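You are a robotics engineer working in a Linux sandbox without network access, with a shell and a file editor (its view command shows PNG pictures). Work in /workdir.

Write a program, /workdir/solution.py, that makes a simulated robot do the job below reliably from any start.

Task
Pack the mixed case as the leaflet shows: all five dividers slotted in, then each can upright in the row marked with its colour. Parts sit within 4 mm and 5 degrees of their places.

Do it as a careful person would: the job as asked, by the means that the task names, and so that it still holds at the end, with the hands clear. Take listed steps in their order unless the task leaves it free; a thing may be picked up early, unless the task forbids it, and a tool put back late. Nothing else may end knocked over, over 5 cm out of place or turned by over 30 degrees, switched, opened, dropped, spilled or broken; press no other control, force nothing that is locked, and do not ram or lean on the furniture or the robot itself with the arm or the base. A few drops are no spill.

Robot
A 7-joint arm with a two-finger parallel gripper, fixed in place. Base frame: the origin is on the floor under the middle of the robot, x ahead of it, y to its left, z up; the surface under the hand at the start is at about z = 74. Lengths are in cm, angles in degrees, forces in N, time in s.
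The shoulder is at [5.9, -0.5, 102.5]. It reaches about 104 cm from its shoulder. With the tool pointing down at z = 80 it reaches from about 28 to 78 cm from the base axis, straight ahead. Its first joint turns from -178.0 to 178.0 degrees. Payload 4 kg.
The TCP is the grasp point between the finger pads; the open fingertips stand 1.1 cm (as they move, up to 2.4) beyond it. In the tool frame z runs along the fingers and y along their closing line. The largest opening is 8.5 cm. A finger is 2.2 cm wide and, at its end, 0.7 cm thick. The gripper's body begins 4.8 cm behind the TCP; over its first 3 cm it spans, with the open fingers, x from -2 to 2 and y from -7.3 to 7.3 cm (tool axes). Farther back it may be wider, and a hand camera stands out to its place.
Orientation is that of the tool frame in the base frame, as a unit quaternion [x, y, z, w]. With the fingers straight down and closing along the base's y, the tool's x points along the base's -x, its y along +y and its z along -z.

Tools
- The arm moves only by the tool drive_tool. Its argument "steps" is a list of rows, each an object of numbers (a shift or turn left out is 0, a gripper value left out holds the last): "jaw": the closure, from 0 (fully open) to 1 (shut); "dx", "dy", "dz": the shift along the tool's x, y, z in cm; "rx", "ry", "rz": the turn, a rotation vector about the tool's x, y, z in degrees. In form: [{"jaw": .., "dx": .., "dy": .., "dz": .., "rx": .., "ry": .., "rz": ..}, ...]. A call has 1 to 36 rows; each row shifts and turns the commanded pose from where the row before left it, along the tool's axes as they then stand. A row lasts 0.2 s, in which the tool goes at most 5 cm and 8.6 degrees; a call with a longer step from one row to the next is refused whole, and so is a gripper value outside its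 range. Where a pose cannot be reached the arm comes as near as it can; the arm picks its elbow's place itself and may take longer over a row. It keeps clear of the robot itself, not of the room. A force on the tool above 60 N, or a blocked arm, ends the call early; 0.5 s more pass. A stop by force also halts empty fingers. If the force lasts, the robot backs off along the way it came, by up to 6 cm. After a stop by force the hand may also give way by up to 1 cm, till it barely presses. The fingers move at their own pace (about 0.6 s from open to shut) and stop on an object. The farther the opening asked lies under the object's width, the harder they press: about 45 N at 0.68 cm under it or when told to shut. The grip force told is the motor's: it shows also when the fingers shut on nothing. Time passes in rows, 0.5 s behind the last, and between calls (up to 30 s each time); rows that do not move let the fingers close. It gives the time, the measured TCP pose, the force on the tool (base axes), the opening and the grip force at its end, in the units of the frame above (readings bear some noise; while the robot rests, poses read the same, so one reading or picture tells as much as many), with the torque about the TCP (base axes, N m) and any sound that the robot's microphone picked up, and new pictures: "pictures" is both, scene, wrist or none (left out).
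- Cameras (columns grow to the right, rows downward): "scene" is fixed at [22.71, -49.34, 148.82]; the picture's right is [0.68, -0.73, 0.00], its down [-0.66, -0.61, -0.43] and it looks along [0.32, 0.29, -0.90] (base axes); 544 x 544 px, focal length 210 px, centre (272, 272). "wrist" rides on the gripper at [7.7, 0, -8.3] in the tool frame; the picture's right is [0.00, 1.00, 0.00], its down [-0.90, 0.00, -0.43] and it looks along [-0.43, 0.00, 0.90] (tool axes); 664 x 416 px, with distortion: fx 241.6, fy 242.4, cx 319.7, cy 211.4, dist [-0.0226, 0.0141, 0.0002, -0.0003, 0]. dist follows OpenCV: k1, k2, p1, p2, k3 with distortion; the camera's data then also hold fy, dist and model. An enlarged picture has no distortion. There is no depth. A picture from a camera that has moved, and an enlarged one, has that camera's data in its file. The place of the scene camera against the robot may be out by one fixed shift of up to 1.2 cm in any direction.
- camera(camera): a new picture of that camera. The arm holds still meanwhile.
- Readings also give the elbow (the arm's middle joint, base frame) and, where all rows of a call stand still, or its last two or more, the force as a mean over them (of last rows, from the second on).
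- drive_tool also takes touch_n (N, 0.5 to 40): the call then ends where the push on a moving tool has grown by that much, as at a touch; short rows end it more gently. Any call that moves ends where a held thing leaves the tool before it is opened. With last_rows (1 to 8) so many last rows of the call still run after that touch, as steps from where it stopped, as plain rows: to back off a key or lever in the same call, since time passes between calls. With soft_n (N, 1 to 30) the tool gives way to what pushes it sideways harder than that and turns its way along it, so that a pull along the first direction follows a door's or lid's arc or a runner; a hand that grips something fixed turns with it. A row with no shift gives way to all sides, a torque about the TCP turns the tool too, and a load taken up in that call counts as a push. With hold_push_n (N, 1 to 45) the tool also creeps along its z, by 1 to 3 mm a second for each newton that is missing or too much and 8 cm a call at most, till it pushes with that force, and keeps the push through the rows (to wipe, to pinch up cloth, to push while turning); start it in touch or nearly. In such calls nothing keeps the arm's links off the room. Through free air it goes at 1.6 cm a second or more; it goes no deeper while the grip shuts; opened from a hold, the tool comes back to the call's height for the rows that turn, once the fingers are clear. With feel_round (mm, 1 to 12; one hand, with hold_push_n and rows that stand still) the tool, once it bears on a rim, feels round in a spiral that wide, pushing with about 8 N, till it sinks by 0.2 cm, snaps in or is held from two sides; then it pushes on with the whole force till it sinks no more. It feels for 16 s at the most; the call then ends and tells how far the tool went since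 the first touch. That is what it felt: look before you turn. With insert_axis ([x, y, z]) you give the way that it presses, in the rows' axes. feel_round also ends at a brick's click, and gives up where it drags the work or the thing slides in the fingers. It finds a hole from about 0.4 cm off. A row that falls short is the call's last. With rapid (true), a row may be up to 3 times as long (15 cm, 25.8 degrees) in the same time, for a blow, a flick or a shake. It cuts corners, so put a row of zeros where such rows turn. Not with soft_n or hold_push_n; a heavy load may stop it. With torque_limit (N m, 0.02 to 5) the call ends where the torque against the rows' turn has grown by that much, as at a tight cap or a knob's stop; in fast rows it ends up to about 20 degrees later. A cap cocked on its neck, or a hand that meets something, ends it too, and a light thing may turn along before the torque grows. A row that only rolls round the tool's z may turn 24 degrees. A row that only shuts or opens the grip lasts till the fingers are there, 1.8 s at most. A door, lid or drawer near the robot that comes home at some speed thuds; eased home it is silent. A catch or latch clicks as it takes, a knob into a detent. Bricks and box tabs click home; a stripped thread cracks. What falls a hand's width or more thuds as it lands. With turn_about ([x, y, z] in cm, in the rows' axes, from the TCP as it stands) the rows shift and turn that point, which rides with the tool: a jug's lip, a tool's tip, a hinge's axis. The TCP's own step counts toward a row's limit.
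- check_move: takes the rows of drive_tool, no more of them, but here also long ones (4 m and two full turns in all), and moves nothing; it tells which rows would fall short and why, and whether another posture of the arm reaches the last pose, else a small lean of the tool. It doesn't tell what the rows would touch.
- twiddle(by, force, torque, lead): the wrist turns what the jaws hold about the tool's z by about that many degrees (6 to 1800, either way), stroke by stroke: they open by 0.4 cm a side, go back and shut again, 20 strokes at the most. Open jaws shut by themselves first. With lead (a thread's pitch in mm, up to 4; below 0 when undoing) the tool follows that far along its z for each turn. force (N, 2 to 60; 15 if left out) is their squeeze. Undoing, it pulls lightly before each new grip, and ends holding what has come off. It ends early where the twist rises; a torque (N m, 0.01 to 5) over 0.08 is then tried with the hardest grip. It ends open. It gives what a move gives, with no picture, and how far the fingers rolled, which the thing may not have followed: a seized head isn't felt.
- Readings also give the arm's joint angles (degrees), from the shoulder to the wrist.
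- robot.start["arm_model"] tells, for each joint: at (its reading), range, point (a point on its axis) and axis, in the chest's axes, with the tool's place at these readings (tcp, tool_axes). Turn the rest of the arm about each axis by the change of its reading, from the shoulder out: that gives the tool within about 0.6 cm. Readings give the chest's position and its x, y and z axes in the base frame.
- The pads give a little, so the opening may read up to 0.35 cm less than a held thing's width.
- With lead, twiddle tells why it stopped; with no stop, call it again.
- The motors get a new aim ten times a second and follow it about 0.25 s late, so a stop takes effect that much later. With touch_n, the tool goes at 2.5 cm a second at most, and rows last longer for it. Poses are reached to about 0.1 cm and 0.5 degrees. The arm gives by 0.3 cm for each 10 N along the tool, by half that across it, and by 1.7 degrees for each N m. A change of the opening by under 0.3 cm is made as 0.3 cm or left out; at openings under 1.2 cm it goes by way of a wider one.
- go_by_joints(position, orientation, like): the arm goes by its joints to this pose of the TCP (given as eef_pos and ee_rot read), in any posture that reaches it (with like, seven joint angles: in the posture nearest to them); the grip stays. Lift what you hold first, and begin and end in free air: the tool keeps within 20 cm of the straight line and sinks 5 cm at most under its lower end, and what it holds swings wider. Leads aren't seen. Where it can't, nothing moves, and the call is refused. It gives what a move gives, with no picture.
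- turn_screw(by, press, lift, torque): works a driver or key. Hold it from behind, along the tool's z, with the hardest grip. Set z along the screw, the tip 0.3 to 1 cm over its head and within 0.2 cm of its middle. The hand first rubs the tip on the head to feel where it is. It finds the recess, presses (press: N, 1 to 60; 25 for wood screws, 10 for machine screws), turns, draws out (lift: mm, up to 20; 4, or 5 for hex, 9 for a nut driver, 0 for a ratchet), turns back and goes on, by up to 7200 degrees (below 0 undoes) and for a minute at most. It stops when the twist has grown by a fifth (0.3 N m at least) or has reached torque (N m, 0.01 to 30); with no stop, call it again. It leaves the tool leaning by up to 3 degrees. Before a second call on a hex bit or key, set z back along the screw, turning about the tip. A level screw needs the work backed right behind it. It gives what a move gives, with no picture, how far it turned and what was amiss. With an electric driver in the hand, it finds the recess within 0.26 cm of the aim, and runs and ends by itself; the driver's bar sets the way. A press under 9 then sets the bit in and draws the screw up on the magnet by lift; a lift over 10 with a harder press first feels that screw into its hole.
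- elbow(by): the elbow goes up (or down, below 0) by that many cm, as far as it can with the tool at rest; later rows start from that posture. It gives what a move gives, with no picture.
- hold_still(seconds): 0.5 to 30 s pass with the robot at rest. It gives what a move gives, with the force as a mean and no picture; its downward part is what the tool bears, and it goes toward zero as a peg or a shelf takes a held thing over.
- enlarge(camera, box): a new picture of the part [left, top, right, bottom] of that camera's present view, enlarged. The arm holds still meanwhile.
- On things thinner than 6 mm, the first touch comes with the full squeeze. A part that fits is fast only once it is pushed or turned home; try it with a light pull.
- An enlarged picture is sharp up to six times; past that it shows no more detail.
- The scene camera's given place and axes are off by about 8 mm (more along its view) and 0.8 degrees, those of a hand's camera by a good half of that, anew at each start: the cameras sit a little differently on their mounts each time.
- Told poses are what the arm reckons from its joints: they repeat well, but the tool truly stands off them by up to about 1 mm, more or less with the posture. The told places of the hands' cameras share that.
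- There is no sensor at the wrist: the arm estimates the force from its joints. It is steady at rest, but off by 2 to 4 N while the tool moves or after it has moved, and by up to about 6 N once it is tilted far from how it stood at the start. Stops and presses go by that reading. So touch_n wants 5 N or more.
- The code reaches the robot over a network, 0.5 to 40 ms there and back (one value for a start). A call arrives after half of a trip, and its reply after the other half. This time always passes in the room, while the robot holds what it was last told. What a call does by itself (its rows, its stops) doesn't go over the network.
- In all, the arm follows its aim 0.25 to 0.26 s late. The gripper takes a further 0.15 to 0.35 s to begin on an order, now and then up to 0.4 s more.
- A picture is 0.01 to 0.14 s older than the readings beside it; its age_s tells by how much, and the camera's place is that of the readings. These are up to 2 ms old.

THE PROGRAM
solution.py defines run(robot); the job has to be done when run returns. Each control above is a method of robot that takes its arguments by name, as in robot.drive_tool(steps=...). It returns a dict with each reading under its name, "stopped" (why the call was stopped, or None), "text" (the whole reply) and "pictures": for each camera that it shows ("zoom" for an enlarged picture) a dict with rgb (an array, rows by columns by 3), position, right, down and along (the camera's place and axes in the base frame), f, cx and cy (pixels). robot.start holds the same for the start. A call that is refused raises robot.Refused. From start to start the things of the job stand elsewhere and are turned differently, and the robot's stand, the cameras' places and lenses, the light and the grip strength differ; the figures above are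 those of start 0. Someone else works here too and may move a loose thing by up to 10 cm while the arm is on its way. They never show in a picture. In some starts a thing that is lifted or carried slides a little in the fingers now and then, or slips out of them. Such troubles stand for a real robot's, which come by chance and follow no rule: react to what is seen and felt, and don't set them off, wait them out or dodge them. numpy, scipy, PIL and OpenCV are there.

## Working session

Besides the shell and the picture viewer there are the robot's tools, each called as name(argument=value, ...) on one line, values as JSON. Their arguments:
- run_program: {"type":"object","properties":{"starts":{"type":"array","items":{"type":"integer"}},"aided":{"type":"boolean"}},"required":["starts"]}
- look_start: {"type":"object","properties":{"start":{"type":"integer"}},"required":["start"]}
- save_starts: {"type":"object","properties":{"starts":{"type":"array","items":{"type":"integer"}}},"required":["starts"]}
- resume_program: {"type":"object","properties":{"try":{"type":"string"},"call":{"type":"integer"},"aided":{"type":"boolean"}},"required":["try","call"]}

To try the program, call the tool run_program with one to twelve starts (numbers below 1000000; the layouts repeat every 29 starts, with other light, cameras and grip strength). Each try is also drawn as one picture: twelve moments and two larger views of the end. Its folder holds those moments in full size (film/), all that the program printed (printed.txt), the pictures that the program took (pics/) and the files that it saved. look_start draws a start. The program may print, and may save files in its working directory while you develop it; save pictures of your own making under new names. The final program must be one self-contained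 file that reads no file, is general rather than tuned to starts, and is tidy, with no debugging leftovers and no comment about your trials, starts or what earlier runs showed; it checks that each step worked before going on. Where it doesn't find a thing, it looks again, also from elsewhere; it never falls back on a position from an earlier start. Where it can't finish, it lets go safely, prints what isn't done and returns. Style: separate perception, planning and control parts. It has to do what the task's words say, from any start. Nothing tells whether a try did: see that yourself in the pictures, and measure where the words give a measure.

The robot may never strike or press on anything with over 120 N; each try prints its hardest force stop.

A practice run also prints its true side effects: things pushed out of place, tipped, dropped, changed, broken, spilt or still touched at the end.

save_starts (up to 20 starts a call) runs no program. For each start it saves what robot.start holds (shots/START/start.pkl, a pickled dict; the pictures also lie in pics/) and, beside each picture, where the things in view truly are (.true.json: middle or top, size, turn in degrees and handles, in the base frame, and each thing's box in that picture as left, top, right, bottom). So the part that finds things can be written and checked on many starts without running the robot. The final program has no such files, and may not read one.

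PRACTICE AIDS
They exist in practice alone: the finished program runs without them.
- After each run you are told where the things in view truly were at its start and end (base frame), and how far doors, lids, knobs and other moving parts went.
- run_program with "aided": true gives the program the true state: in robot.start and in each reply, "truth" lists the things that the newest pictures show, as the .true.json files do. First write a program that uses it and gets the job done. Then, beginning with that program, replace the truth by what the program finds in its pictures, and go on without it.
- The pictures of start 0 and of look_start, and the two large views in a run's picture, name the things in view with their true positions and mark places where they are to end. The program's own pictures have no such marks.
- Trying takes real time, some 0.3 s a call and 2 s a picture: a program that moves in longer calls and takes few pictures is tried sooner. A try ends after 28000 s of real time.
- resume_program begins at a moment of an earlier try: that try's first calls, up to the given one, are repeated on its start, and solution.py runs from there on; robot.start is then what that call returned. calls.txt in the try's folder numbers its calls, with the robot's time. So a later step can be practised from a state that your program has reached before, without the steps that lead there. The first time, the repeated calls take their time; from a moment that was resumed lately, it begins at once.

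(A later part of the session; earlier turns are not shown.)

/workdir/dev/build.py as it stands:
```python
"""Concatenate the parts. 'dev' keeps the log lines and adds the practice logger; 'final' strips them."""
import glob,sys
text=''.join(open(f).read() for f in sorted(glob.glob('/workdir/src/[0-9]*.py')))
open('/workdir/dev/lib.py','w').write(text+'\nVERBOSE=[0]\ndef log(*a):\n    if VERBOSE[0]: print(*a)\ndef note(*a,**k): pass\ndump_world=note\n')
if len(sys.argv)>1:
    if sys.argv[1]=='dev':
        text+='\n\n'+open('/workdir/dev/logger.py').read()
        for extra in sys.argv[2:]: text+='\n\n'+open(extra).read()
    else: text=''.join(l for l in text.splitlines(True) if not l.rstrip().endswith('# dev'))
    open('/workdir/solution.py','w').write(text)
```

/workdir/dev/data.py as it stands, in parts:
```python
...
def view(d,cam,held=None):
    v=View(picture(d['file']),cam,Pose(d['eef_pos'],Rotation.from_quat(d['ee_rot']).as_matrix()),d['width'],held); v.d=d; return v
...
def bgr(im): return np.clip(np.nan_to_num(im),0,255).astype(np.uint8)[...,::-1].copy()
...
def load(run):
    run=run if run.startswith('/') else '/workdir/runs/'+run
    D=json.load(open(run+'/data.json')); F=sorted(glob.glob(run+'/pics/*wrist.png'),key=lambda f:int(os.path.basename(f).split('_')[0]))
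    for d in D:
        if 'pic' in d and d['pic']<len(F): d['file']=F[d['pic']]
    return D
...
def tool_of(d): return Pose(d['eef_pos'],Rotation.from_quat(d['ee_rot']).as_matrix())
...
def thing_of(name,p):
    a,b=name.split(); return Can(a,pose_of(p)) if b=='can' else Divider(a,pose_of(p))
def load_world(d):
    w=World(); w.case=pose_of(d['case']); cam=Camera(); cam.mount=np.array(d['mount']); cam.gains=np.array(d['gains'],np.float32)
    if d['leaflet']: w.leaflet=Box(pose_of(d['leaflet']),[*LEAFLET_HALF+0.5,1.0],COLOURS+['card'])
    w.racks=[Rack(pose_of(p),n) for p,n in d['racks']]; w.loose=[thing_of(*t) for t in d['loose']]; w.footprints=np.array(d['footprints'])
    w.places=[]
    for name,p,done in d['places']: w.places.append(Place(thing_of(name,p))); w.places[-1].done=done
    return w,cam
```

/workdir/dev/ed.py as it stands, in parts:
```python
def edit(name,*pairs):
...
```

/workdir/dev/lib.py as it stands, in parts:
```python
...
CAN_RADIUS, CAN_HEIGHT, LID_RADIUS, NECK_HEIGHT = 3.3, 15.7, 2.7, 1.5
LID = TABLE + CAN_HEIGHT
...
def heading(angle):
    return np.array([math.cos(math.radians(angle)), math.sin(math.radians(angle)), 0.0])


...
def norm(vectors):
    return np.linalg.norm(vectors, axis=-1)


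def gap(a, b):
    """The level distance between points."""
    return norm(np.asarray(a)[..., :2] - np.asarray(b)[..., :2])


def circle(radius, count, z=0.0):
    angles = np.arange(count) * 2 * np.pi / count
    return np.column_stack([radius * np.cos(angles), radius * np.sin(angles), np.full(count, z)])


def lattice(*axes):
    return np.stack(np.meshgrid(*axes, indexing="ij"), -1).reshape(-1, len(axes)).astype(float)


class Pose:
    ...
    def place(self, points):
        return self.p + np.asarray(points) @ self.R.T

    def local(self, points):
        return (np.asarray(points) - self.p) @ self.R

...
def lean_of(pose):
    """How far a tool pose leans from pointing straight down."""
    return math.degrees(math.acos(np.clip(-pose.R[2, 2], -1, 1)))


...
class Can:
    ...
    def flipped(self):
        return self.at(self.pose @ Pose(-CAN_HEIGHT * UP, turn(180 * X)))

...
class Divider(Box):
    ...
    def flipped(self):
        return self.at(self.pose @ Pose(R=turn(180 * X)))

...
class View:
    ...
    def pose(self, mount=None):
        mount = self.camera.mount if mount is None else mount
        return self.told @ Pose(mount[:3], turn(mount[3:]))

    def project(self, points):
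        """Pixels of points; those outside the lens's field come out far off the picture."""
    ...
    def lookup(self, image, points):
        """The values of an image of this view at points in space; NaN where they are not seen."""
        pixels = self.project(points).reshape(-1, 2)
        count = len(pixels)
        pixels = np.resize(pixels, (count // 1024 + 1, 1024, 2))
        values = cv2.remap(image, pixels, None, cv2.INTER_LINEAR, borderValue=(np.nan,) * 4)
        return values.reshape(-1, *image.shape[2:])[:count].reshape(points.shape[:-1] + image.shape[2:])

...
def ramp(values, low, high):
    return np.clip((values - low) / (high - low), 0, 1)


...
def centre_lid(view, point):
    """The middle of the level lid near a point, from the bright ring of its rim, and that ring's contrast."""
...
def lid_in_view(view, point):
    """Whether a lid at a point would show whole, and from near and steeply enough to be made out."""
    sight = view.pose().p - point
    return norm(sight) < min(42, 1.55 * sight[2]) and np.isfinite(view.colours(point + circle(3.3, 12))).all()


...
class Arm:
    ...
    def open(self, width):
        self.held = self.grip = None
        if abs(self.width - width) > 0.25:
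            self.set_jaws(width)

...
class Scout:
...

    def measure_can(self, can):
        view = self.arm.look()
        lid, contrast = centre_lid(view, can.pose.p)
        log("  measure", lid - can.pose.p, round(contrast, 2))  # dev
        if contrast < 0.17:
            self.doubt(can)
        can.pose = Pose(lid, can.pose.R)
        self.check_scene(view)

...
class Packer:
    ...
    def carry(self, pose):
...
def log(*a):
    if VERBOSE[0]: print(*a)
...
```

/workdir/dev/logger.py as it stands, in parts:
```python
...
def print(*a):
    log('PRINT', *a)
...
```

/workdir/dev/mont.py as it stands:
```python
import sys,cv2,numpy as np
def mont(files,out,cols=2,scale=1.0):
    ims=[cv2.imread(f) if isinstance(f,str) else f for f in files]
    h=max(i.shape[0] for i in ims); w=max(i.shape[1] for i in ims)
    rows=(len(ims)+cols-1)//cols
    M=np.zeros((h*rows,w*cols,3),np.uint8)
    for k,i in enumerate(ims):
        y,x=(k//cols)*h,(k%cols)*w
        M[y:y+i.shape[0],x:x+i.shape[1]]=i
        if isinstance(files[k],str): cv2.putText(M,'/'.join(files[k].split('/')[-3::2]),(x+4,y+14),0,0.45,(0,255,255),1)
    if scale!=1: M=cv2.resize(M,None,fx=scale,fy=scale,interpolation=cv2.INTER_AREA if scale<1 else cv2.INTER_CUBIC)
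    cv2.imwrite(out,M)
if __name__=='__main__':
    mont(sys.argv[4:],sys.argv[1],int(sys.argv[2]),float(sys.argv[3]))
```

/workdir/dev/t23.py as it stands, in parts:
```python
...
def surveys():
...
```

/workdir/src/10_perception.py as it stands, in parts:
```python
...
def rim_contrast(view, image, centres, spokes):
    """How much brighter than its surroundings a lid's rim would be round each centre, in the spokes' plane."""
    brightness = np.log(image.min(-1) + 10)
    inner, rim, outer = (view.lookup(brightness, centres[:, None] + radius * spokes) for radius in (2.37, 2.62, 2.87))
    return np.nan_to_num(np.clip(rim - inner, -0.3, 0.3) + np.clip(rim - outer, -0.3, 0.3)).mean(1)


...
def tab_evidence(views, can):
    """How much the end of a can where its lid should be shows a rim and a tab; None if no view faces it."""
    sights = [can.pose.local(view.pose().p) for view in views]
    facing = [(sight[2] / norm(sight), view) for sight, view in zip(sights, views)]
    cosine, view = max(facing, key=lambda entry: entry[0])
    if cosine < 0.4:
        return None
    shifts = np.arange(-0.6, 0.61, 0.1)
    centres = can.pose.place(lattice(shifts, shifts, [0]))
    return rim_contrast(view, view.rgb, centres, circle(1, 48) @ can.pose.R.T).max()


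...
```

View /tmp/m.png

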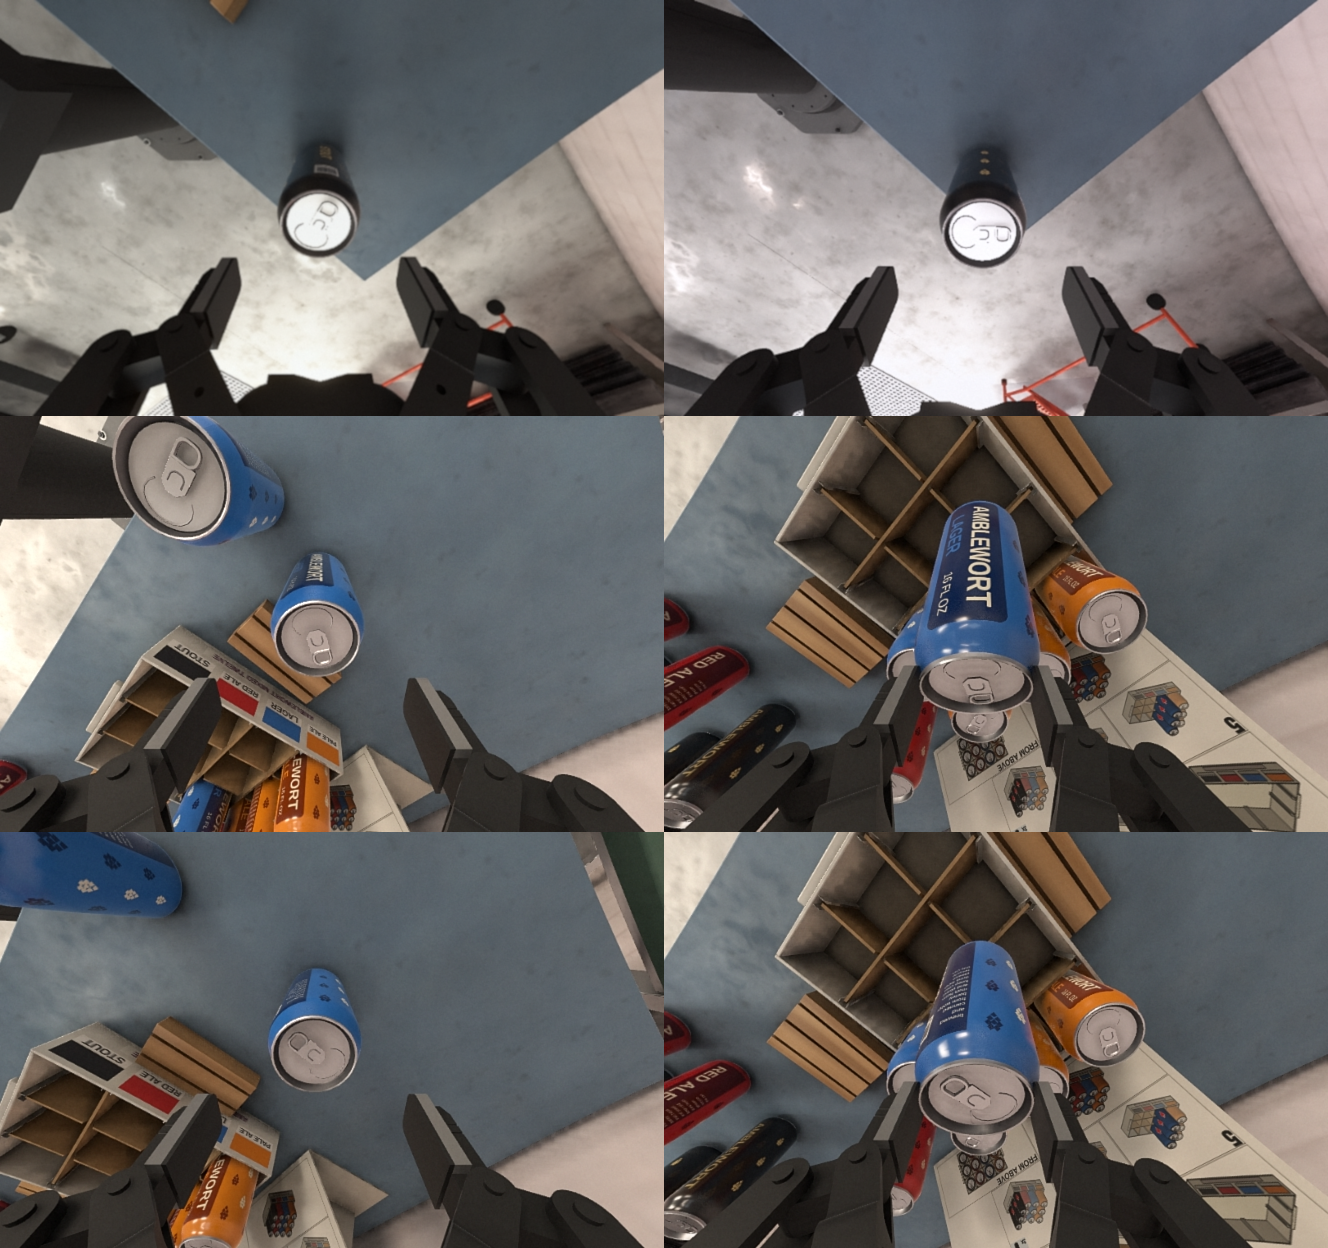

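```bash
cd /workdir; awk '$1>=236 && $1<=256' runs/020_start34/log.txt | cut -c1-200; awk '$1>=300 && $1<=318' runs/020_start34/log.txt | cut -c1-200; python3 - <<'EOF'
import sys; sys.path.insert(0,'dev')
from data import *
D=load('020_start34')
for d in D:
    if 'call' in d and (239<=d['n']<=249 or 305<=d['n']<=313): print(d['n'],d['call'],d['t'],d['eef_pos'],d['width'],d['force'],d['ft_torque'],d['gripper_force'],d['stopped'])
EOF
grep -n "^24[0-6]" runs/020_start34/calls.txt | cut -c1-300
```

```text
236    at [50.5  30.26 95.51] err [-0.02 -0.14 -0.09] 0.6 w 8.51 
237   measure [-0.05  0.22  0.  ] 0.58
238    at [50.42 30.75 92.73] err [-0.05  0.12  0.13] 0.3 w 8.51 
239    at [50.54 30.6  86.55] err [ 0.07 -0.03 -0.05] 0.4 w 8.51 
240    grip 6.59
241    at [50.53 30.64 90.31] err [ 0.04 -0.03  0.79] 0.7 w 5.89 
242    at [50.56 30.68 90.32] err [0.07 0.01 0.8 ] 0.6 w 5.89 
243    at [60.62  3.32 98.24] err [-0.04  0.01 -1.38] 1.2 w 5.36 
244    at [60.64  3.27 99.44] err [-0.02 -0.04 -0.18] 0.7 w 5.36 
245   case in place 0.35
246    at [60.64  3.38 99.48] err [-0.02  0.07  0.04] 0.4 w 5.36 
247    at [60.68  3.23 99.46] err [ 0.02 -0.08  0.02] 0.3 w 5.36 
248    at [60.76  3.18 98.32] err [ 0.1  -0.13  8.13] 0.4 w 5.36 stopped in row 5: the force on the tool changed by as much a
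248  SEAT 6.93
249    at [60.71  3.26 99.48] err [-0.05  0.08  0.04] 0.3 w 5.36 
249 PRINT Looking again: the blue can does not go in.
250    at [ 60.66   3.2  102.34] err [-0.05 -0.06 -0.14] 0.0 w 5.36 
251    at [50.39 30.68 96.32] err [-0.12 -0.01  0.01] 0.5 w 5.36 
252    at [50.6  30.65 91.21] err [ 0.09 -0.04  1.42] 0.3 w 5.36 stopped in row 13: the force on the tool changed by as much 
252  SEAT 0.22
254    at [50.54 30.67 96.21] err [-0.02 -0.02 -0.04] 0.0 w 7.65 
255    at [ 50.54  30.65 100.28] err [-0.05 -0.03  0.07] 0.1 w 7.65 
256    at [ 50.61  30.68 111.97] err [ 0.07  0.03 -0.03] 0.0 w 7.65 
300    at [52.44 39.15 84.43] err [0.02 0.01 0.01] 0.1 w 7.6 
300 FILL blue can [3.6 0. ]
300  pick blue can [59.6  35.08 89.7 ] grip [-0.  -0.  -3.1] 6.6 8.5 False 0.0 tool (array([ 0., -0.,  0.]), 134.99999999999997) -> [60.74  3.31 90.1 ] [0. 0. 1.] (array([ 0., -0.,  0.]), 139.45633724
302    at [59.61 35.07 95.66] err [ 0.01 -0.01  0.06] 0.3 w 8.48 
303   measure [-0.1   0.25  0.  ] 0.54
304    at [59.48 35.33 92.64] err [-0.02  0.    0.04] 0.3 w 8.48 
305    at [59.48 35.31 86.52] err [-0.02 -0.02 -0.08] 0.4 w 8.48 
306    grip 6.53
307    at [59.55 35.34 90.04] err [ 0.04 -0.01  0.5 ] 0.3 w 6.11 
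308    at [59.55 35.36 90.05] err [0.04 0.01 0.51] 0.4 w 6.11 
309    at [60.7   3.4  98.79] err [-0.03  0.08 -0.85] 0.7 w 5.36 
310    at [60.77  3.29 99.6 ] err [ 0.04 -0.03 -0.04] 0.3 w 5.36 
311   case in place 0.34
312    at [60.79  3.32 98.32] err [0.06 0.   8.13] 0.3 w 5.36 stopped in row 5: the force on the tool changed by as much a
312  SEAT 6.93
313    at [60.74  3.35 99.55] err [-0.05  0.03 -0.05] 0.1 w 5.36 
313 PRINT Looking again: the blue can does not go in.
314    at [ 60.72   3.37 102.6 ] err [-0.02  0.02  0.05] 0.1 w 5.36 
315    at [59.51 35.33 96.17] err [-0.01 -0.03 -0.13] 0.3 w 5.36 
316    at [59.53 35.34 91.26] err [ 0.01 -0.02  1.47] 0.3 w 5.36 stopped in row 13: the force on the tool changed by as much 
316  SEAT 0.27
318    at [59.45 35.32 96.29] err [-0.08 -0.03  0.01] 0.1 w 7.65 
239 drive_tool 518.0 [50.54, 30.6, 86.55] 8.51 [-0.1, 0.0, 0.1] [-0.11, -0.01, 0.18] 0.1 None
240 drive_tool 520.4 [50.49, 30.67, 86.52] 6.59 [0.0, 0.4, -1.5] [-0.1, -0.03, 0.16] 36.6 None
241 drive_tool 522.7 [50.53, 30.64, 90.31] 5.89 [-2.2, -1.8, 6.7] [0.09, 0.2, 0.09] 35.8 None
242 drive_tool 523.4 [50.56, 30.68, 90.32] 5.89 [-4.0, -4.1, 19.7] [-0.05, 0.09, 0.04] 35.8 None
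243 drive_tool 528.1 [60.62, 3.32, 98.24] 5.36 [1.9, -1.7, -1.3] [-0.06, 0.08, 0.16] 36.4 None
244 drive_tool 528.9 [60.64, 3.27, 99.44] 5.36 [-0.3, 0.2, -6.1] [-0.33, -0.01, 0.21] 35.8 None
245 camera 528.9 [60.64, 3.27, 99.44] 5.36 [-0.3, 0.2, -6.1] [-0.33, -0.01, 0.21] 35.8 None
246 drive_tool 529.7 [60.64, 3.38, 99.48] 5.36 [1.1, -0.4, -5.7] [-0.19, 0.17, 0.18] 35.8 None
247 drive_tool 530.4 [60.68, 3.23, 99.46] 5.36 [0.7, -0.3, -4.9] [-0.23, 0.13, 0.03] 36.2 None
248 drive_tool 531.9 [60.76, 3.18, 98.32] 5.36 [0.0, -0.8, -1.6] [0.03, 0.03, 0.15] 35.9 stopped in row 5: the force on the tool changed by as much as was asked; the commanded pose now lies on the row's line, as far along as the tool got
249 drive_tool 533.3 [60.71, 3.26, 99.48] 5.36 [0.3, -0.4, -5.2] [0.08, -0.06, 0.09] 35.8 None
305 drive_tool 635.2 [59.48, 35.31, 86.52] 8.48 [0.0, -2.0, 1.0] [0.35, 0.03, 0.24] 0.0 None
306 drive_tool 636.8 [59.51, 35.35, 86.54] 6.53 [1.2, -0.6, 0.2] [0.26, 0.1, 0.14] 37.2 None
307 drive_tool 639.5 [59.55, 35.34, 90.04] 6.11 [-0.6, -2.5, 4.1] [0.06, 0.05, 0.13] 35.8 None
308 drive_tool 640.2 [59.55, 35.36, 90.05] 6.11 [-0.6, -3.9, 11.3] [0.23, 0.19, 0.12] 35.4 None
309 drive_tool 644.9 [60.7, 3.4, 98.79] 5.36 [-0.3, -0.2, -4.7] [-0.12, -0.11, 0.14] 32.9 None
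310 drive_tool 645.6 [60.77, 3.29, 99.6] 5.36 [-0.1, -1.3, -5.7] [0.18, -0.02, 0.21] 33.0 None
311 camera 645.6 [60.77, 3.29, 99.6] 5.36 [-0.1, -1.3, -5.7] [0.18, -0.02, 0.21] 33.0 None
312 drive_tool 647.3 [60.79, 3.32, 98.32] 5.36 [0.6, -1.3, -2.1] [0.02, 0.01, 0.22] 33.7 stopped in row 5: the force on the tool changed by as much as was asked; the commanded pose now lies on the row's line, as far along as the tool got
313 drive_tool 648.2 [60.74, 3.35, 99.55] 5.36 [1.2, 0.1, -4.9] [-0.24, 0.16, 0.02] 32.7 None
240:240 520.4 s drive_tool
241:241 522.7 s drive_tool
242:242 523.4 s drive_tool
243:243 528.1 s drive_tool
244:244 528.9 s drive_tool
245:245 528.9 s camera
246:246 529.7 s drive_tool
```

```bash
cd /workdir; cat > dev/t26.py <<'EOF'
"""In-hand state at the hover picture, and the widths during each carry."""
import sys,glob,json,numpy as np
n=0
for run in sorted(sum([glob.glob(f'/workdir/runs/{a}*') for a in sys.argv[1:]],[])):
    D=json.load(open(run+'/data.json'))
    for i,d in enumerate(D):
        if d.get('note')=='pick':
            n+=1; seq=[]; hov=None; z0=None
            for e in D[i+1:]:
                if e.get('note') in('pick','survey') : break
                if 'by' not in e: continue
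                if 'take' in e['by']: z0=e['eef_pos'][2]; t0=e['t']; seq.append('w%.2f F%d'%(e['width'],e['gripper_force']))
                if 'carry' in e['by']: seq.append('%.1fs z%.1f w%.2f%s'%(e['t']-t0,e['eef_pos'][2]-z0,e['width'],'!'*bool(e['stopped']))); w=e['width']
                if 'check_case' in e['by'] and e.get('truth'):
                    p=np.array(e['eef_pos']); t=min([t for t in e['truth'] if 'case' not in t['name']],key=lambda t:np.linalg.norm(t['centre']-p))
                    hov=(p[2]-t['centre'][2]-(2.94 if 'div' in t['name'] else 4.75),np.linalg.norm((p-t['centre'])[:2]),t['tilt'])
                if 'release' in e['by'] or 'survey' in e['by']: break
            if len(seq)>1 and ((hov and (hov[0]>0.45 or hov[2]>1)) or any('!' in s for s in seq) or abs(w-float(seq[0][1:5]))>0.2):
                print(run[14:],d['n'],d['thing'],*seq,'HOVER s%.1f o%.1f t%d'%hov if hov else '',sep=' | ')
print(n,'picks')
EOF
python3 dev/t26.py 020 018 017
```

```text
017_start1 | 316 | black can | w6.60 F23 | 1.7s z3.0 w6.60 | 6.6s z21.3 w6.60 | HOVER s21.0 o7.1 t0
017_start1 | 346 | black can | w6.53 F24 | 1.9s z3.0 w6.53 | 8.1s z21.4 w6.53 | HOVER s21.0 o7.4 t0
018_start4 | 167 | orange can | w6.53 F23 | 1.6s z3.0 w6.53 | 3.1s z5.3 w0.00! | 4.1s z5.3 w0.00 | 
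018_start4 | 286 | red can | w6.56 F23 | 1.5s z3.4 w6.56 | 3.0s z5.9 w0.00! | 4.0s z5.9 w0.00 | 
018_start4 | 321 | red can | w6.56 F24 | 2.4s z3.3 w6.16 | 4.5s z10.1 w0.00! | 5.5s z10.1 w0.00 | 
018_start4 | 404 | black can | w6.59 F23 | 2.4s z3.1 w6.59 | 7.9s z13.1 w6.59 | HOVER s12.7 o7.2 t0
018_start4 | 421 | black can | w6.56 F23 | 1.6s z2.9 w6.53 | 5.5s z13.1 w6.53 | HOVER s12.9 o7.1 t0
018_start5 | 267 | red can | w6.55 F33 | 1.9s z3.2 w6.34 | 7.8s z13.2 w5.36 | HOVER s4.4 o0.3 t1
018_start5 | 299 | black can | w6.55 F33 | 1.6s z3.0 w6.55 | 6.9s z13.0 w6.55 | HOVER s12.5 o7.2 t0
018_start5 | 314 | black can | w6.55 F34 | 1.7s z3.0 w6.55 | 6.9s z21.4 w6.55 | HOVER s21.0 o6.9 t0
020_start29 | 312 | black can | w6.55 F44 | 1.6s z3.0 w6.55 | 6.5s z13.1 w6.55 | HOVER s12.7 o7.3 t0
020_start29 | 357 | black can | w6.55 F43 | 1.6s z3.0 w6.55 | 6.1s z13.2 w6.55 | HOVER s12.5 o7.1 t0
020_start32 | 305 | black can | w6.53 F34 | 1.4s z3.1 w6.53 | 5.3s z13.0 w6.53 | HOVER s12.4 o7.1 t0
020_start32 | 350 | black can | w6.60 F34 | 1.5s z3.0 w6.60 | 8.3s z20.4 w6.60 | HOVER s20.1 o7.1 t0
020_start33 | 258 | red can | w6.56 F19 | 1.4s z3.0 w6.56 | 5.1s z13.0 w6.51 | HOVER s0.7 o0.1 t0
020_start33 | 307 | black can | w6.60 F19 | 1.5s z3.0 w6.60 | 6.6s z13.1 w6.60 | HOVER s12.7 o7.3 t0
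020_start33 | 323 | black can | w6.51 F20 | 1.4s z3.0 w6.51 | 5.4s z13.2 w6.51 | HOVER s12.7 o7.3 t0
020_start34 | 237 | blue can | w6.59 F36 | 2.3s z3.8 w5.89 | 3.0s z3.8 w5.89 | 7.7s z11.7 w5.36 | 8.5s z12.9 w5.36 | 15.0s z15.8 w5.36 | 18.7s z9.8 w5.36 | HOVER s4.0 o2.7 t23
020_start34 | 303 | blue can | w6.53 F37 | 2.7s z3.5 w6.11 | 3.4s z3.5 w6.11 | 8.1s z12.2 w5.36 | 8.8s z13.1 w5.36 | 12.8s z16.1 w5.36 | 16.7s z9.6 w5.36 | HOVER s4.2 o1.8 t14
020_start34 | 349 | blue can | w6.53 F37 | 1.4s z2.9 w6.53 | 5.7s z13.0 w6.53 | HOVER s0.8 o0.2 t1
020_start34 | 397 | red can | w6.56 F37 | 2.3s z3.3 w6.24 | 3.8s z4.8 w5.36! | 4.8s z4.8 w5.36 | 10.7s z13.2 w5.36 | HOVER s4.6 o0.7 t3
020_start34 | 416 | red can | w6.53 F36 | 1.4s z3.0 w6.53 | 9.1s z13.3 w6.53 | 10.2s z13.1 w6.53 | HOVER s0.6 o0.1 t0
020_start34 | 434 | black can | w6.56 F36 | 1.4s z2.9 w6.56 | 7.5s z13.2 w6.56 | HOVER s12.9 o7.0 t0
020_start34 | 451 | black can | w6.56 F37 | 1.4s z2.9 w6.56 | 7.7s z19.9 w6.53 | HOVER s19.6 o7.3 t0
020_start36 | 319 | black can | w6.60 F39 | 1.6s z3.0 w6.60 | 7.7s z13.2 w6.60 | HOVER s12.9 o7.0 t0
020_start36 | 336 | black can | w6.55 F39 | 1.5s z2.9 w6.55 | 5.8s z13.0 w6.55 | HOVER s12.5 o7.2 t0
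020_start42 | 319 | black can | w6.55 F37 | 1.4s z3.0 w6.55 | 7.7s z19.9 w6.55 | HOVER s19.7 o7.1 t0
020_start42 | 349 | black can | w6.60 F36 | 1.4s z2.9 w6.60 | 9.1s z20.0 w6.60 | HOVER s19.6 o7.2 t0
020_start43 | 33 | long divider | w0.29 F19 | 1.3s z3.0 w0.29 | 5.4s z12.2 w0.29 | HOVER s2.1 o0.2 t0
020_start43 | 224 | blue can | w6.56 F24 | 2.1s z3.0 w6.56 | 3.6s z7.9 w0.00! | 4.6s z7.9 w0.00 | 
020_start43 | 295 | red can | w6.59 F24 | 1.4s z2.9 w6.59 | 2.9s z7.8 w0.51! | 3.9s z7.8 w0.00 | 
020_start43 | 380 | black can | w6.56 F24 | 1.4s z2.9 w6.56 | 4.1s z13.2 w6.56 | HOVER s12.9 o7.1 t0
020_start43 | 409 | black can | w6.56 F23 | 1.4s z3.0 w6.56 | 6.2s z13.1 w6.56 | HOVER s12.8 o7.4 t0
020_start44 | 295 | black can | w6.56 F44 | 1.4s z3.0 w6.56 | 4.1s z13.1 w6.56 | HOVER s12.8 o7.4 t0
020_start44 | 322 | black can | w6.56 F44 | 1.4s z3.0 w6.56 | 8.3s z20.9 w6.56 | HOVER s20.3 o7.5 t0
020_start44 | 352 | black can | w6.56 F44 | 1.4s z2.9 w6.56 | 4.1s z5.3 w1.19! | 5.1s z5.3 w0.00 | 
020_start46 | 320 | black can | w6.56 F43 | 1.4s z3.0 w6.56 | 4.9s z13.0 w6.56 | HOVER s12.7 o7.0 t0
020_start46 | 386 | black can | w6.56 F43 | 1.5s z3.0 w6.56 | 7.9s z13.0 w6.56 | HOVER s12.2 o7.1 t0
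020_start47 | 301 | black can | w6.59 F42 | 1.4s z3.0 w6.59 | 4.3s z13.2 w6.59 | HOVER s12.9 o7.2 t0
020_start47 | 347 | black can | w6.59 F42 | 1.4s z2.9 w6.59 | 6.3s z13.1 w6.59 | HOVER s12.6 o7.1 t0
243 picks
```

```bash
cd /workdir; cat > dev/t27.py <<'EOF'
"""Collect the lid close-ups (measure_can) with their true middles."""
from data import *
items=[]
for run in sorted(glob.glob('/workdir/runs/020*')+glob.glob('/workdir/runs/019*')+glob.glob('/workdir/runs/018*')):
    D=load(run); S=[d for d in D if d.get('note')=='survey']
    if not S: continue
    w,cam=load_world(S[0])
    for d in D:
        if 'file' in d and 'measure_can' in d['by']:
            v=view(d,cam); g=tool_of(d); guess=np.r_[(g.p+g.R[:,2]*(g.p[2]-86.6)/-g.R[2,2])[:2],LID]
            T=[t for t in d['truth'] if t['name'].endswith(' can') and gap(np.array(t['centre']),guess)<1.5 and t['tilt']==0]
            lid,c=centre_lid(v,guess)
            items.append(dict(run=run,n=d['n'],d=d,cam=cam,guess=guess,true=np.r_[T[0]['centre'][:2],LID] if T else None,lid=lid,c=c))
pickle.dump(items,open('/tmp/lids.pkl','wb')); print(len(items))
items.sort(key=lambda i:i['c']); ims=[]
for it in items[:18]+items[40:160:20]:
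    v=view(it['d'],it['cam']); P=it['lid']+lattice(np.arange(-3.6,3.6,0.035),np.arange(-3.6,3.6,0.035),[0]).reshape(206,206,3)
    im=bgr(v.lookup(v.rgb,P)); cv2.putText(im,'%.2f %s'%(it['c'],'' if it['true'] is None else '%.2f'%gap(it['lid'],it['true'])),(2,12),0,0.45,(0,255,0),1); ims.append(im)
mont(ims,'/tmp/m.png',6)
EOF
rm -f /tmp/m.png; python3 dev/t27.py
```

```text
Traceback (most recent call last):
  File "/workdir/dev/t27.py", line 7, in <module>
    w,cam=load_world(S[0])
          ~~~~~~~~~~^^^^^^
  File "/workdir/dev/data.py", line 47, in load_world
    w=World(); w.case=pose_of(d['case']); cam=Camera(); cam.mount=np.array(d['mount']); cam.gains=np.array(d['gains'],np.float32)
                              ~^^^^^^^^
KeyError: 'case'
```

View /tmp/m.png

```text
The path /tmp/m.png does not exist. Please provide a valid path.
```

```bash
cd /workdir; sed -i "s/+glob.glob('\/workdir\/runs\/018\*')//" dev/t27.py; python3 dev/t27.py
```

```text
199
```

View /tmp/m.png

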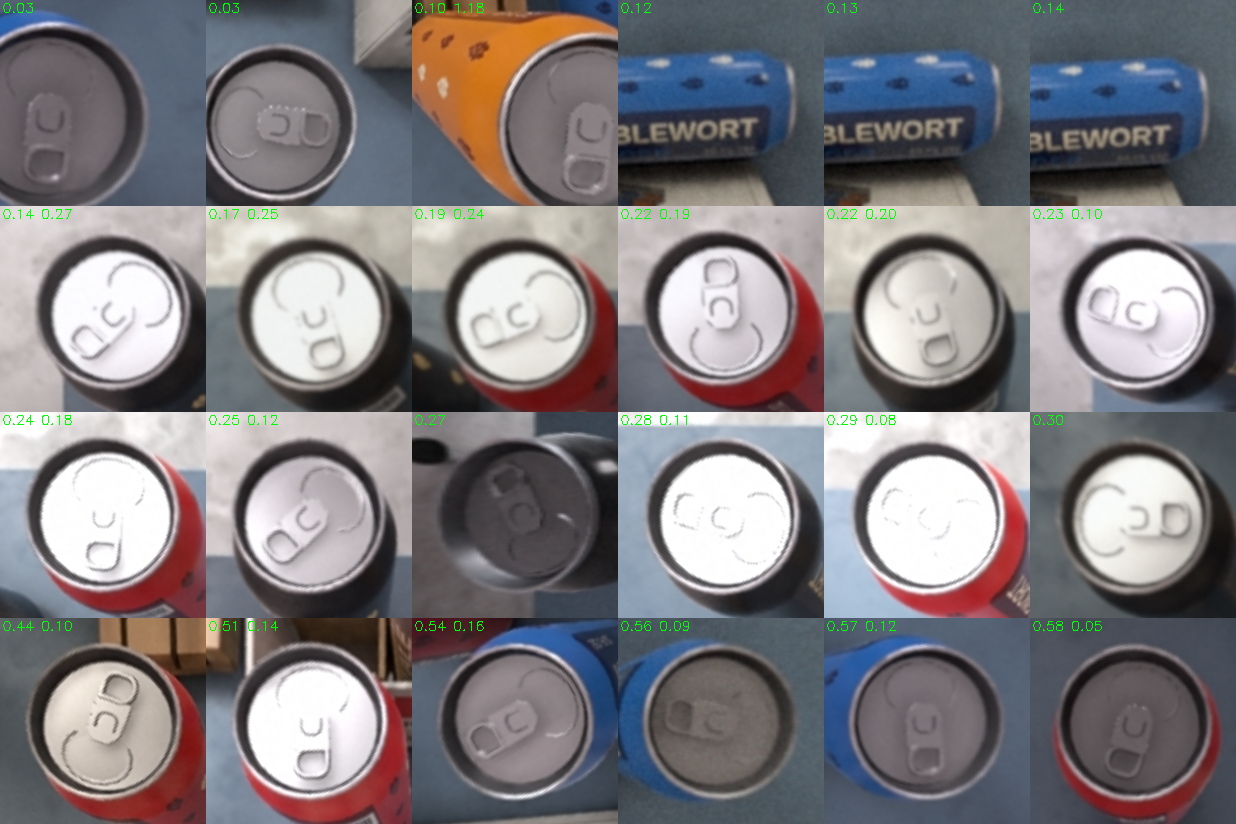

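```bash
cd /workdir; cat > dev/t28.py <<'EOF'
from data import *
import lib
items=pickle.load(open('/tmp/lids.pkl','rb'))
old=lib.rim_contrast
def make(a,b,lo):
  def new(view, image, centres, spokes):
    brightness = np.log(image.min(-1) + 10)
    inner, rim, outer = (view.lookup(brightness, centres[:, None] + radius * spokes) for radius in (2.37, 2.62, 2.87))
    sight = view.pose().p - centres.mean(0) - LID_RADIUS * spokes
    slant = (sight * spokes).sum(1) / np.abs(sight @ np.cross(spokes[0], spokes[len(spokes) // 4]))
    return sum(np.average(np.nan_to_num(np.clip(rim - side, lo, 0.3)), 1, weights + 1e-6)
               for side, weights in ((inner, ramp(slant, a+0.1, a-0.1)), (outer, ramp(slant, b-0.1, b+0.1))))
  return new
V=[(view(i['d'],i['cam']),i) for i in items if i['true'] is not None and gap(i['true'],i['guess'])<0.6]
# packed cans in the confirm views
C=[]
for run in sorted(glob.glob('/workdir/runs/020*')):
    D=load(run); w,cam=load_world([d for d in D if d.get('note')=='survey'][0])
    for d in [d for d in D if 'file' in d and 'confirm' in d['by']][10::3]:
        v=view(d,cam); v.layers=None
        for t in d['truth']:
            if t['name'].endswith(' can') and t['tilt']==0:
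                p=np.r_[t['centre'][:2],t['foot_top_z'][1]]
                if lid_in_view(v,p): C.append((v,p))
rng=np.random.default_rng(0)
def q(x): return np.percentile(x,[0,2,10,50,90,98,100]).round(2)
for name,f in [('old',old)]+[((a,b,lo),make(a,b,lo)) for a,b,lo in ((0.25,-0.3,-0.3),(0.15,-0.3,-0.3),(0.15,-0.45,-0.3),(0.05,-0.2,-0.3))]:
    lib.rim_contrast=f
    R=[centre_lid(v,i['guess']) for v,i in V]; rng=np.random.default_rng(0)
    N=[centre_lid(v,i['true']+rng.uniform(1.5,12)*heading(rng.uniform(0,360)))[1] for v,i in V]
    print(name,'\n close',q([r[1] for r in R]),'err',q([gap(r[0],i['true']) for r,(v,i) in zip(R,V)]),'neg',q(N))
    R=[centre_lid(v,p) for v,p in C]
    N=[centre_lid(v,p+rng.uniform(1.5,5)*heading(rng.uniform(0,360)))[1] for v,p in C]
    print(' high',len(C),q([r[1] for r in R]),'err',q([gap(r[0],p) for r,(v,p) in zip(R,C)]),'neg',q(N))
EOF
python3 dev/t28.py
```

```text
old 
 close [0.14 0.22 0.36 0.56 0.6  0.6  0.6 ] err [0.01 0.03 0.05 0.11 0.24 0.3  0.35] neg [0.01 0.01 0.01 0.05 0.08 0.11 0.12]
 high 196 [0.18 0.29 0.51 0.58 0.6  0.6  0.6 ] err [0.   0.02 0.05 0.13 0.25 0.31 0.35] neg [0.02 0.03 0.04 0.07 0.11 0.14 0.21]
(0.25, -0.3, -0.3) 
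 close [0.48 0.49 0.54 0.6  0.6  0.6  0.6 ] err [0.01 0.03 0.05 0.13 0.24 0.32 0.35] neg [0.   0.01 0.01 0.06 0.11 0.14 0.21]
 high 196 [0.41 0.45 0.55 0.59 0.6  0.6  0.6 ] err [0.   0.03 0.06 0.13 0.25 0.31 0.36] neg [0.   0.02 0.04 0.08 0.13 0.17 0.22]
(0.15, -0.3, -0.3) 
 close [0.5  0.53 0.55 0.6  0.6  0.6  0.6 ] err [0.01 0.03 0.05 0.13 0.24 0.32 0.38] neg [0.   0.01 0.02 0.06 0.11 0.14 0.22]
 high 196 [0.45 0.49 0.56 0.6  0.6  0.6  0.6 ] err [0.   0.03 0.05 0.13 0.25 0.31 0.36] neg [-0.    0.02  0.04  0.09  0.13  0.17  0.22]
(0.15, -0.45, -0.3) 
 close [0.44 0.47 0.52 0.6  0.6  0.6  0.6 ] err [0.01 0.03 0.04 0.12 0.22 0.32 0.38] neg [0.   0.01 0.01 0.06 0.11 0.14 0.2 ]
 high 196 [0.41 0.44 0.55 0.59 0.6  0.6  0.6 ] err [0.   0.03 0.05 0.13 0.23 0.31 0.35] neg [0.01 0.02 0.04 0.08 0.12 0.16 0.21]
(0.05, -0.2, -0.3) 
 close [0.55 0.56 0.57 0.6  0.6  0.6  0.6 ] err [0.02 0.03 0.05 0.12 0.24 0.31 0.33] neg [-0.    0.01  0.02  0.06  0.12  0.16  0.22]
 high 196 [0.52 0.55 0.58 0.6  0.6  0.6  0.6 ] err [0.   0.02 0.05 0.14 0.25 0.3  0.36] neg [-0.01  0.02  0.05  0.1   0.14  0.19  0.22]
```

```bash
cd /workdir; cat dev/ed.py; python3 - <<'EOF'
import sys; sys.path.insert(0,'dev')
from ed import edit
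edit('10_perception',(('def rim_contrast(view, image, centres, spokes):','def centre_lid'),'''def rim_contrast(view, centres, spokes):
    """How much a lid's rim round each centre would outshine the wall inside it and the shoulder outside."""
    brightness = np.log(view.rgb.min(-1) + 10)
    wall, rim, shoulder = (view.lookup(brightness, centres[:, None] + radius * spokes) for radius in (2.37, 2.62, 2.87))
    sights = view.pose().p - centres.mean(0) - LID_RADIUS * spokes
    slants = (sights * spokes).sum(1) / np.abs(sights @ np.cross(spokes[0], spokes[len(spokes) // 4]))
    return sum(np.average(np.nan_to_num(np.tanh((rim - side) / 0.3)), 1, visible + 1e-6) / 2
               for side, visible in ((wall, ramp(slants, 0.15, -0.05)), (shoulder, ramp(slants, -0.3, -0.1))))


'''),
('rim_contrast(view, view.rgb, centres, circle(1, 48))','rim_contrast(view, centres, circle(1, 48))'),
('rim_contrast(view, view.rgb, centres, circle(1, 48) @','rim_contrast(view, centres, circle(1, 48) @'))
EOF
grep -n "def centre_lid" -B3 -A3 src/10_perception.py; sed -i 's/^for name,f in .*/for name,f in [("new",old)]:/' dev/t28.py; python3 dev/t28.py
cat > dev/t29.py <<'EOF'
"""Lid evidence at both ends of examined cans; find_lids numbers in the surveys."""
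from data import *
for run in sorted(glob.glob('/workdir/runs/020*')+glob.glob('/workdir/runs/019*')):
    D=load(run)
    for i,d in enumerate(D):
        if d.get('note')=='examine' and 'can' in d['thing'] and d['score']>0.28:
            w,cam=load_world(d); V=[view(e,cam) for e in D[:i] if 'file' in e][-d['views']:]
            c=thing_of(d['thing'],d['pose']); T=[t for t in V[0].d['truth'] if gap(np.array(t['centre']),c.middle)<1.5 and t['name'].endswith(' can')]
            print(run[14:],d['n'],c.name,round(d['score'],2),[None if e is None else round(float(e),2) for e in (tab_evidence(V,c),tab_evidence(V,c.flipped()))],round(180-lean_of(c.pose)),T and T[0]['tilt'])
EOF
python3 dev/t29.py
```

```text
def edit(name,*pairs):
    p='/workdir/src/'+name; s=open(p).read()
    for a,b in pairs:
        if isinstance(a,tuple):
            i=s.index(a[0]); j=s.index(a[1],i) if a[1] else len(s); s=s[:i]+b+s[j:]
        else:
            assert s.count(a)==1,(name,a,s.count(a)); s=s.replace(a,b)
    open(p,'w').write(s)
352-    return np.nan_to_num(np.clip(rim - inner, -0.3, 0.3) + np.clip(rim - outer, -0.3, 0.3)).mean(1)
353-
354-
355:def centre_lid(view, point):
356-    """The middle of the level lid near a point, from the bright ring of its rim, and that ring's contrast."""
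357-    for reach, step in ((0.6, 0.1), (0.1, 0.025)):
358-        shifts = np.arange(-reach, reach + step / 2, step)
new 
 close [0.14 0.22 0.36 0.56 0.6  0.6  0.6 ] err [0.01 0.03 0.05 0.11 0.24 0.3  0.35] neg [0.01 0.01 0.01 0.05 0.08 0.11 0.12]
 high 196 [0.18 0.29 0.51 0.58 0.6  0.6  0.6 ] err [0.   0.02 0.05 0.13 0.25 0.31 0.35] neg [0.02 0.03 0.04 0.07 0.11 0.14 0.21]
019_start1 285 blue can 0.57 [0.38, None] 1 0
019_start1 293 blue can 0.53 [0.27, None] 1 0
019_start11 376 blue can 0.62 [0.39, 0.1] 91 90
019_start11 410 blue can 0.64 [0.33, 0.09] 91 90
019_start11 444 blue can 0.63 [0.4, 0.12] 90 90
019_start11 478 blue can 0.65 [0.29, 0.11] 91 90
019_start11 512 blue can 0.63 [0.32, 0.1] 91 90
019_start11 546 blue can 0.63 [0.24, 0.12] 90 90
019_start11 580 blue can 0.64 [0.42, 0.11] 90 90
019_start11 614 blue can 0.63 [0.21, 0.1] 91 90
019_start11 648 blue can 0.64 [0.19, 0.11] 91 90
019_start11 682 blue can 0.63 [0.29, 0.09] 91 90
019_start11 716 blue can 0.63 [0.41, 0.08] 91 90
019_start11 750 blue can 0.63 [0.42, 0.12] 91 90
019_start11 784 blue can 0.62 [0.38, 0.09] 90 90
019_start11 818 blue can 0.63 [0.42, 0.14] 90 90
019_start12 410 blue can 0.56 [None, 0.12] 90 90
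019_start12 418 blue can 0.55 [None, 0.1] 91 90
019_start12 460 blue can 0.58 [None, 0.1] 91 90
019_start12 468 blue can 0.61 [None, 0.11] 91 90
019_start12 489 blue can 0.68 [0.27, 0.1] 91 90
019_start12 674 blue can 0.5 [0.26, 0.14] 89 90
019_start12 682 blue can 0.5 [0.27, 0.13] 90 90
019_start12 746 blue can 0.5 [0.26, 0.14] 89 90
019_start12 754 blue can 0.48 [0.24, 0.12] 90 90
019_start12 818 blue can 0.49 [0.28, 0.15] 89 90
019_start12 826 blue can 0.52 [0.26, 0.11] 90 90
019_start14 336 blue can 0.48 [0.27, 0.1] 89 88
019_start14 344 blue can 0.47 [0.26, 0.08] 89 88
019_start14 382 blue can 0.46 [0.24, 0.05] 90 89
019_start14 390 blue can 0.46 [0.23, 0.04] 90 89
019_start14 428 blue can 0.47 [0.26, 0.05] 91 90
019_start14 436 blue can 0.47 [0.11, 0.09] 87 90
019_start14 474 blue can 0.46 [0.29, 0.07] 91 90
019_start14 482 blue can 0.46 [0.23, 0.06] 91 90
019_start14 520 blue can 0.47 [0.22, 0.06] 91 90
019_start14 528 blue can 0.46 [0.29, 0.06] 90 90
019_start14 566 blue can 0.47 [0.3, 0.09] 90 90
019_start14 574 blue can 0.46 [0.29, 0.07] 91 90
019_start14 612 blue can 0.48 [0.24, 0.06] 91 90
019_start14 620 blue can 0.45 [0.25, 0.1] 91 90
019_start14 658 blue can 0.48 [0.31, 0.08] 91 90
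019_start14 666 blue can 0.46 [0.18, 0.08] 91 90
019_start14 704 blue can 0.47 [0.33, 0.08] 91 90
019_start14 712 blue can 0.46 [0.28, 0.07] 91 90
019_start14 750 blue can 0.47 [0.22, 0.07] 91 90
019_start14 758 blue can 0.46 [0.31, 0.05] 91 90
019_start2 246 orange can 0.51 [0.55, None] 1 0
019_start2 254 orange can 0.49 [0.45, None] 2 0
019_start2 310 orange can 0.35 [0.37, 0.16] 93 91
019_start2 319 orange can 0.37 [0.56, 0.17] 92 91
019_start2 401 orange can 0.32 [0.28, 0.13] 91 90
019_start2 480 orange can 0.32 [0.25, 0.13] 92 90
019_start2 538 orange can 0.41 [0.27, 0.12] 93 90
019_start2 630 orange can 0.48 [0.4, 0.12] 90 90
019_start2 667 orange can 0.41 [0.3, 0.12] 93 90
019_start2 709 orange can 0.47 [0.33, 0.1] 91 90
019_start2 717 red can 0.34 [None, 0.03] 91 90
019_start2 725 red can 0.52 [None, 0.13] 91 90
019_start2 767 orange can 0.44 [0.26, 0.11] 92 90
019_start2 775 red can 0.35 [0.51, None] 24 24
019_start2 783 red can 0.49 [None, 0.12] 91 90
019_start2 791 red can 0.37 [0.51, None] 26 24
020_start34 290 blue can 0.73 [None, 0.09] 91 90Traceback (most recent call last):
  File "<stdin>", line 3, in <module>
  File "/workdir/dev/ed.py", line 2, in edit
    p='/workdir/src/'+name; s=open(p).read()
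                              ~~~~^^^
FileNotFoundError: [Errno 2] No such file or directory: '/workdir/src/10_perception'
```

```bash
cd /workdir; python3 - <<'EOF'
import sys; sys.path.insert(0,'dev')
from ed import edit
edit('10_perception.py',(('def rim_contrast(view, image, centres, spokes):','def centre_lid'),'''def rim_contrast(view, centres, spokes):
    """How much a lid's rim round each centre would outshine the wall inside it and the shoulder outside."""
    brightness = np.log(view.rgb.min(-1) + 10)
    wall, rim, shoulder = (view.lookup(brightness, centres[:, None] + radius * spokes) for radius in (2.37, 2.62, 2.87))
    sights = view.pose().p - centres.mean(0) - LID_RADIUS * spokes
    slants = (sights * spokes).sum(1) / np.abs(sights @ np.cross(spokes[0], spokes[len(spokes) // 4]))
    return sum(np.average(np.nan_to_num(np.tanh((rim - side) / 0.3)), 1, visible + 1e-6) / 2
               for side, visible in ((wall, ramp(slants, 0.15, -0.05)), (shoulder, ramp(slants, -0.3, -0.1))))


'''),
('rim_contrast(view, view.rgb, centres, circle(1, 48))','rim_contrast(view, centres, circle(1, 48))'),
('rim_contrast(view, view.rgb, centres, circle(1, 48) @','rim_contrast(view, centres, circle(1, 48) @'),
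('''    centres = can.pose.place(lattice(shifts, shifts, [0]))''','''    centres = can.pose.place(lattice(shifts, shifts, [-0.5, 0, 0.5]))'''))
EOF
python3 dev/t28.py; python3 dev/t29.py | awk '{print $1,$2,$3,$6,$7}' | paste - - - -
```

```text
new 
 close [0.89 0.91 0.93 0.98 0.99 1.   1.  ] err [0.01 0.02 0.05 0.11 0.23 0.29 0.31] neg [-0.    0.01  0.03  0.09  0.18  0.24  0.33]
 high 196 [0.84 0.86 0.91 0.96 0.99 0.99 1.  ] err [0.   0.02 0.05 0.13 0.23 0.29 0.34] neg [-0.01  0.03  0.07  0.15  0.22  0.28  0.33]
019_start1 285 blue [0.96, None]	019_start1 293 blue [0.96, None]	019_start11 376 blue [0.52, 0.38]	019_start11 410 blue [0.47, 0.41]
019_start11 444 blue [0.64, 0.38]	019_start11 478 blue [0.49, 0.37]	019_start11 512 blue [0.53, 0.39]	019_start11 546 blue [0.51, 0.37]
019_start11 580 blue [0.67, 0.38]	019_start11 614 blue [0.49, 0.36]	019_start11 648 blue [0.47, 0.39]	019_start11 682 blue [0.53, 0.39]
019_start11 716 blue [0.58, 0.37]	019_start11 750 blue [0.63, 0.38]	019_start11 784 blue [0.57, 0.38]	019_start11 818 blue [0.65, 0.38]
019_start12 410 blue [None, 0.41]	019_start12 418 blue [None, 0.4]	019_start12 460 blue [None, 0.4]	019_start12 468 blue [None, 0.39]
019_start12 489 blue [0.47, 0.38]	019_start12 674 blue [0.52, 0.41]	019_start12 682 blue [0.5, 0.42]	019_start12 746 blue [0.51, 0.41]
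019_start12 754 blue [0.53, 0.4]	019_start12 818 blue [0.51, 0.41]	019_start12 826 blue [0.49, 0.42]	019_start14 336 blue [0.61, 0.27]
019_start14 344 blue [0.61, 0.19]	019_start14 382 blue [0.44, 0.17]	019_start14 390 blue [0.5, 0.12]	019_start14 428 blue [0.43, 0.18]
019_start14 436 blue [0.34, 0.36]	019_start14 474 blue [0.56, 0.18]	019_start14 482 blue [0.46, 0.22]	019_start14 520 blue [0.41, 0.17]
019_start14 528 blue [0.62, 0.23]	019_start14 566 blue [0.61, 0.18]	019_start14 574 blue [0.59, 0.18]	019_start14 612 blue [0.44, 0.15]
019_start14 620 blue [0.51, 0.17]	019_start14 658 blue [0.57, 0.17]	019_start14 666 blue [0.38, 0.18]	019_start14 704 blue [0.56, 0.18]
019_start14 712 blue [0.42, 0.16]	019_start14 750 blue [0.41, 0.22]	019_start14 758 blue [0.56, 0.16]	019_start2 246 orange [0.94, None]
019_start2 254 orange [0.98, None]	019_start2 310 orange [0.58, 0.44]	019_start2 319 orange [0.87, 0.39]	019_start2 401 orange [0.59, 0.37]
019_start2 480 orange [0.54, 0.36]	019_start2 538 orange [0.54, 0.4]	019_start2 630 orange [0.73, 0.39]	019_start2 667 orange [0.55, 0.4]
019_start2 709 orange [0.63, 0.37]	019_start2 717 red [None, 0.18]	019_start2 725 red [None, 0.4]	019_start2 767 orange [0.56, 0.35]
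019_start2 775 red [0.97, None]	019_start2 783 red [None, 0.39]	019_start2 791 red [0.97, None]	020_start34 290 blue [None, 0.43]
```

```bash
cd /workdir; cat > dev/t30.py <<'EOF'
from data import *
ims=[]; items=[]
for run in sorted(glob.glob('/workdir/runs/020*')+glob.glob('/workdir/runs/019*')):
    D=load(run)
    for i,d in enumerate(D):
        if d.get('note')=='examine' and 'can' in d['thing'] and d['score']>0.28:
            w,cam=load_world(d); E=[e for e in D[:i] if 'file' in e][-d['views']:]
            c=thing_of(d['thing'],d['pose']); items.append((run,d['n'],E,cam,c))
pickle.dump(items,open('/tmp/ends.pkl','wb'))
for run,n,E,cam,c in items:
    if (run[-2:],n) in [('11',376),('12',489),('12',674),('14',336),('14',436),('t2',310),('t2',538),('t2',725),('34',290)]:
        V=[view(e,cam) for e in E]
        for t in (c,c.flipped()):
            v=max(V,key=lambda v:t.pose.local(v.pose().p)[2]/norm(t.pose.local(v.pose().p)))
            px=v.project(t.pose.p).astype(int); im=np.pad(bgr(v.unmasked),((60,60),(60,60),(0,0)))[px[1]+15:px[1]+105,px[0]+15:px[0]+105]
            ims.append(cv2.resize(im,(225,225),interpolation=cv2.INTER_CUBIC))
mont(ims,'/tmp/m.png',6)
EOF
rm -f /tmp/m.png; python3 dev/t30.py
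```

```text
(no output)
```

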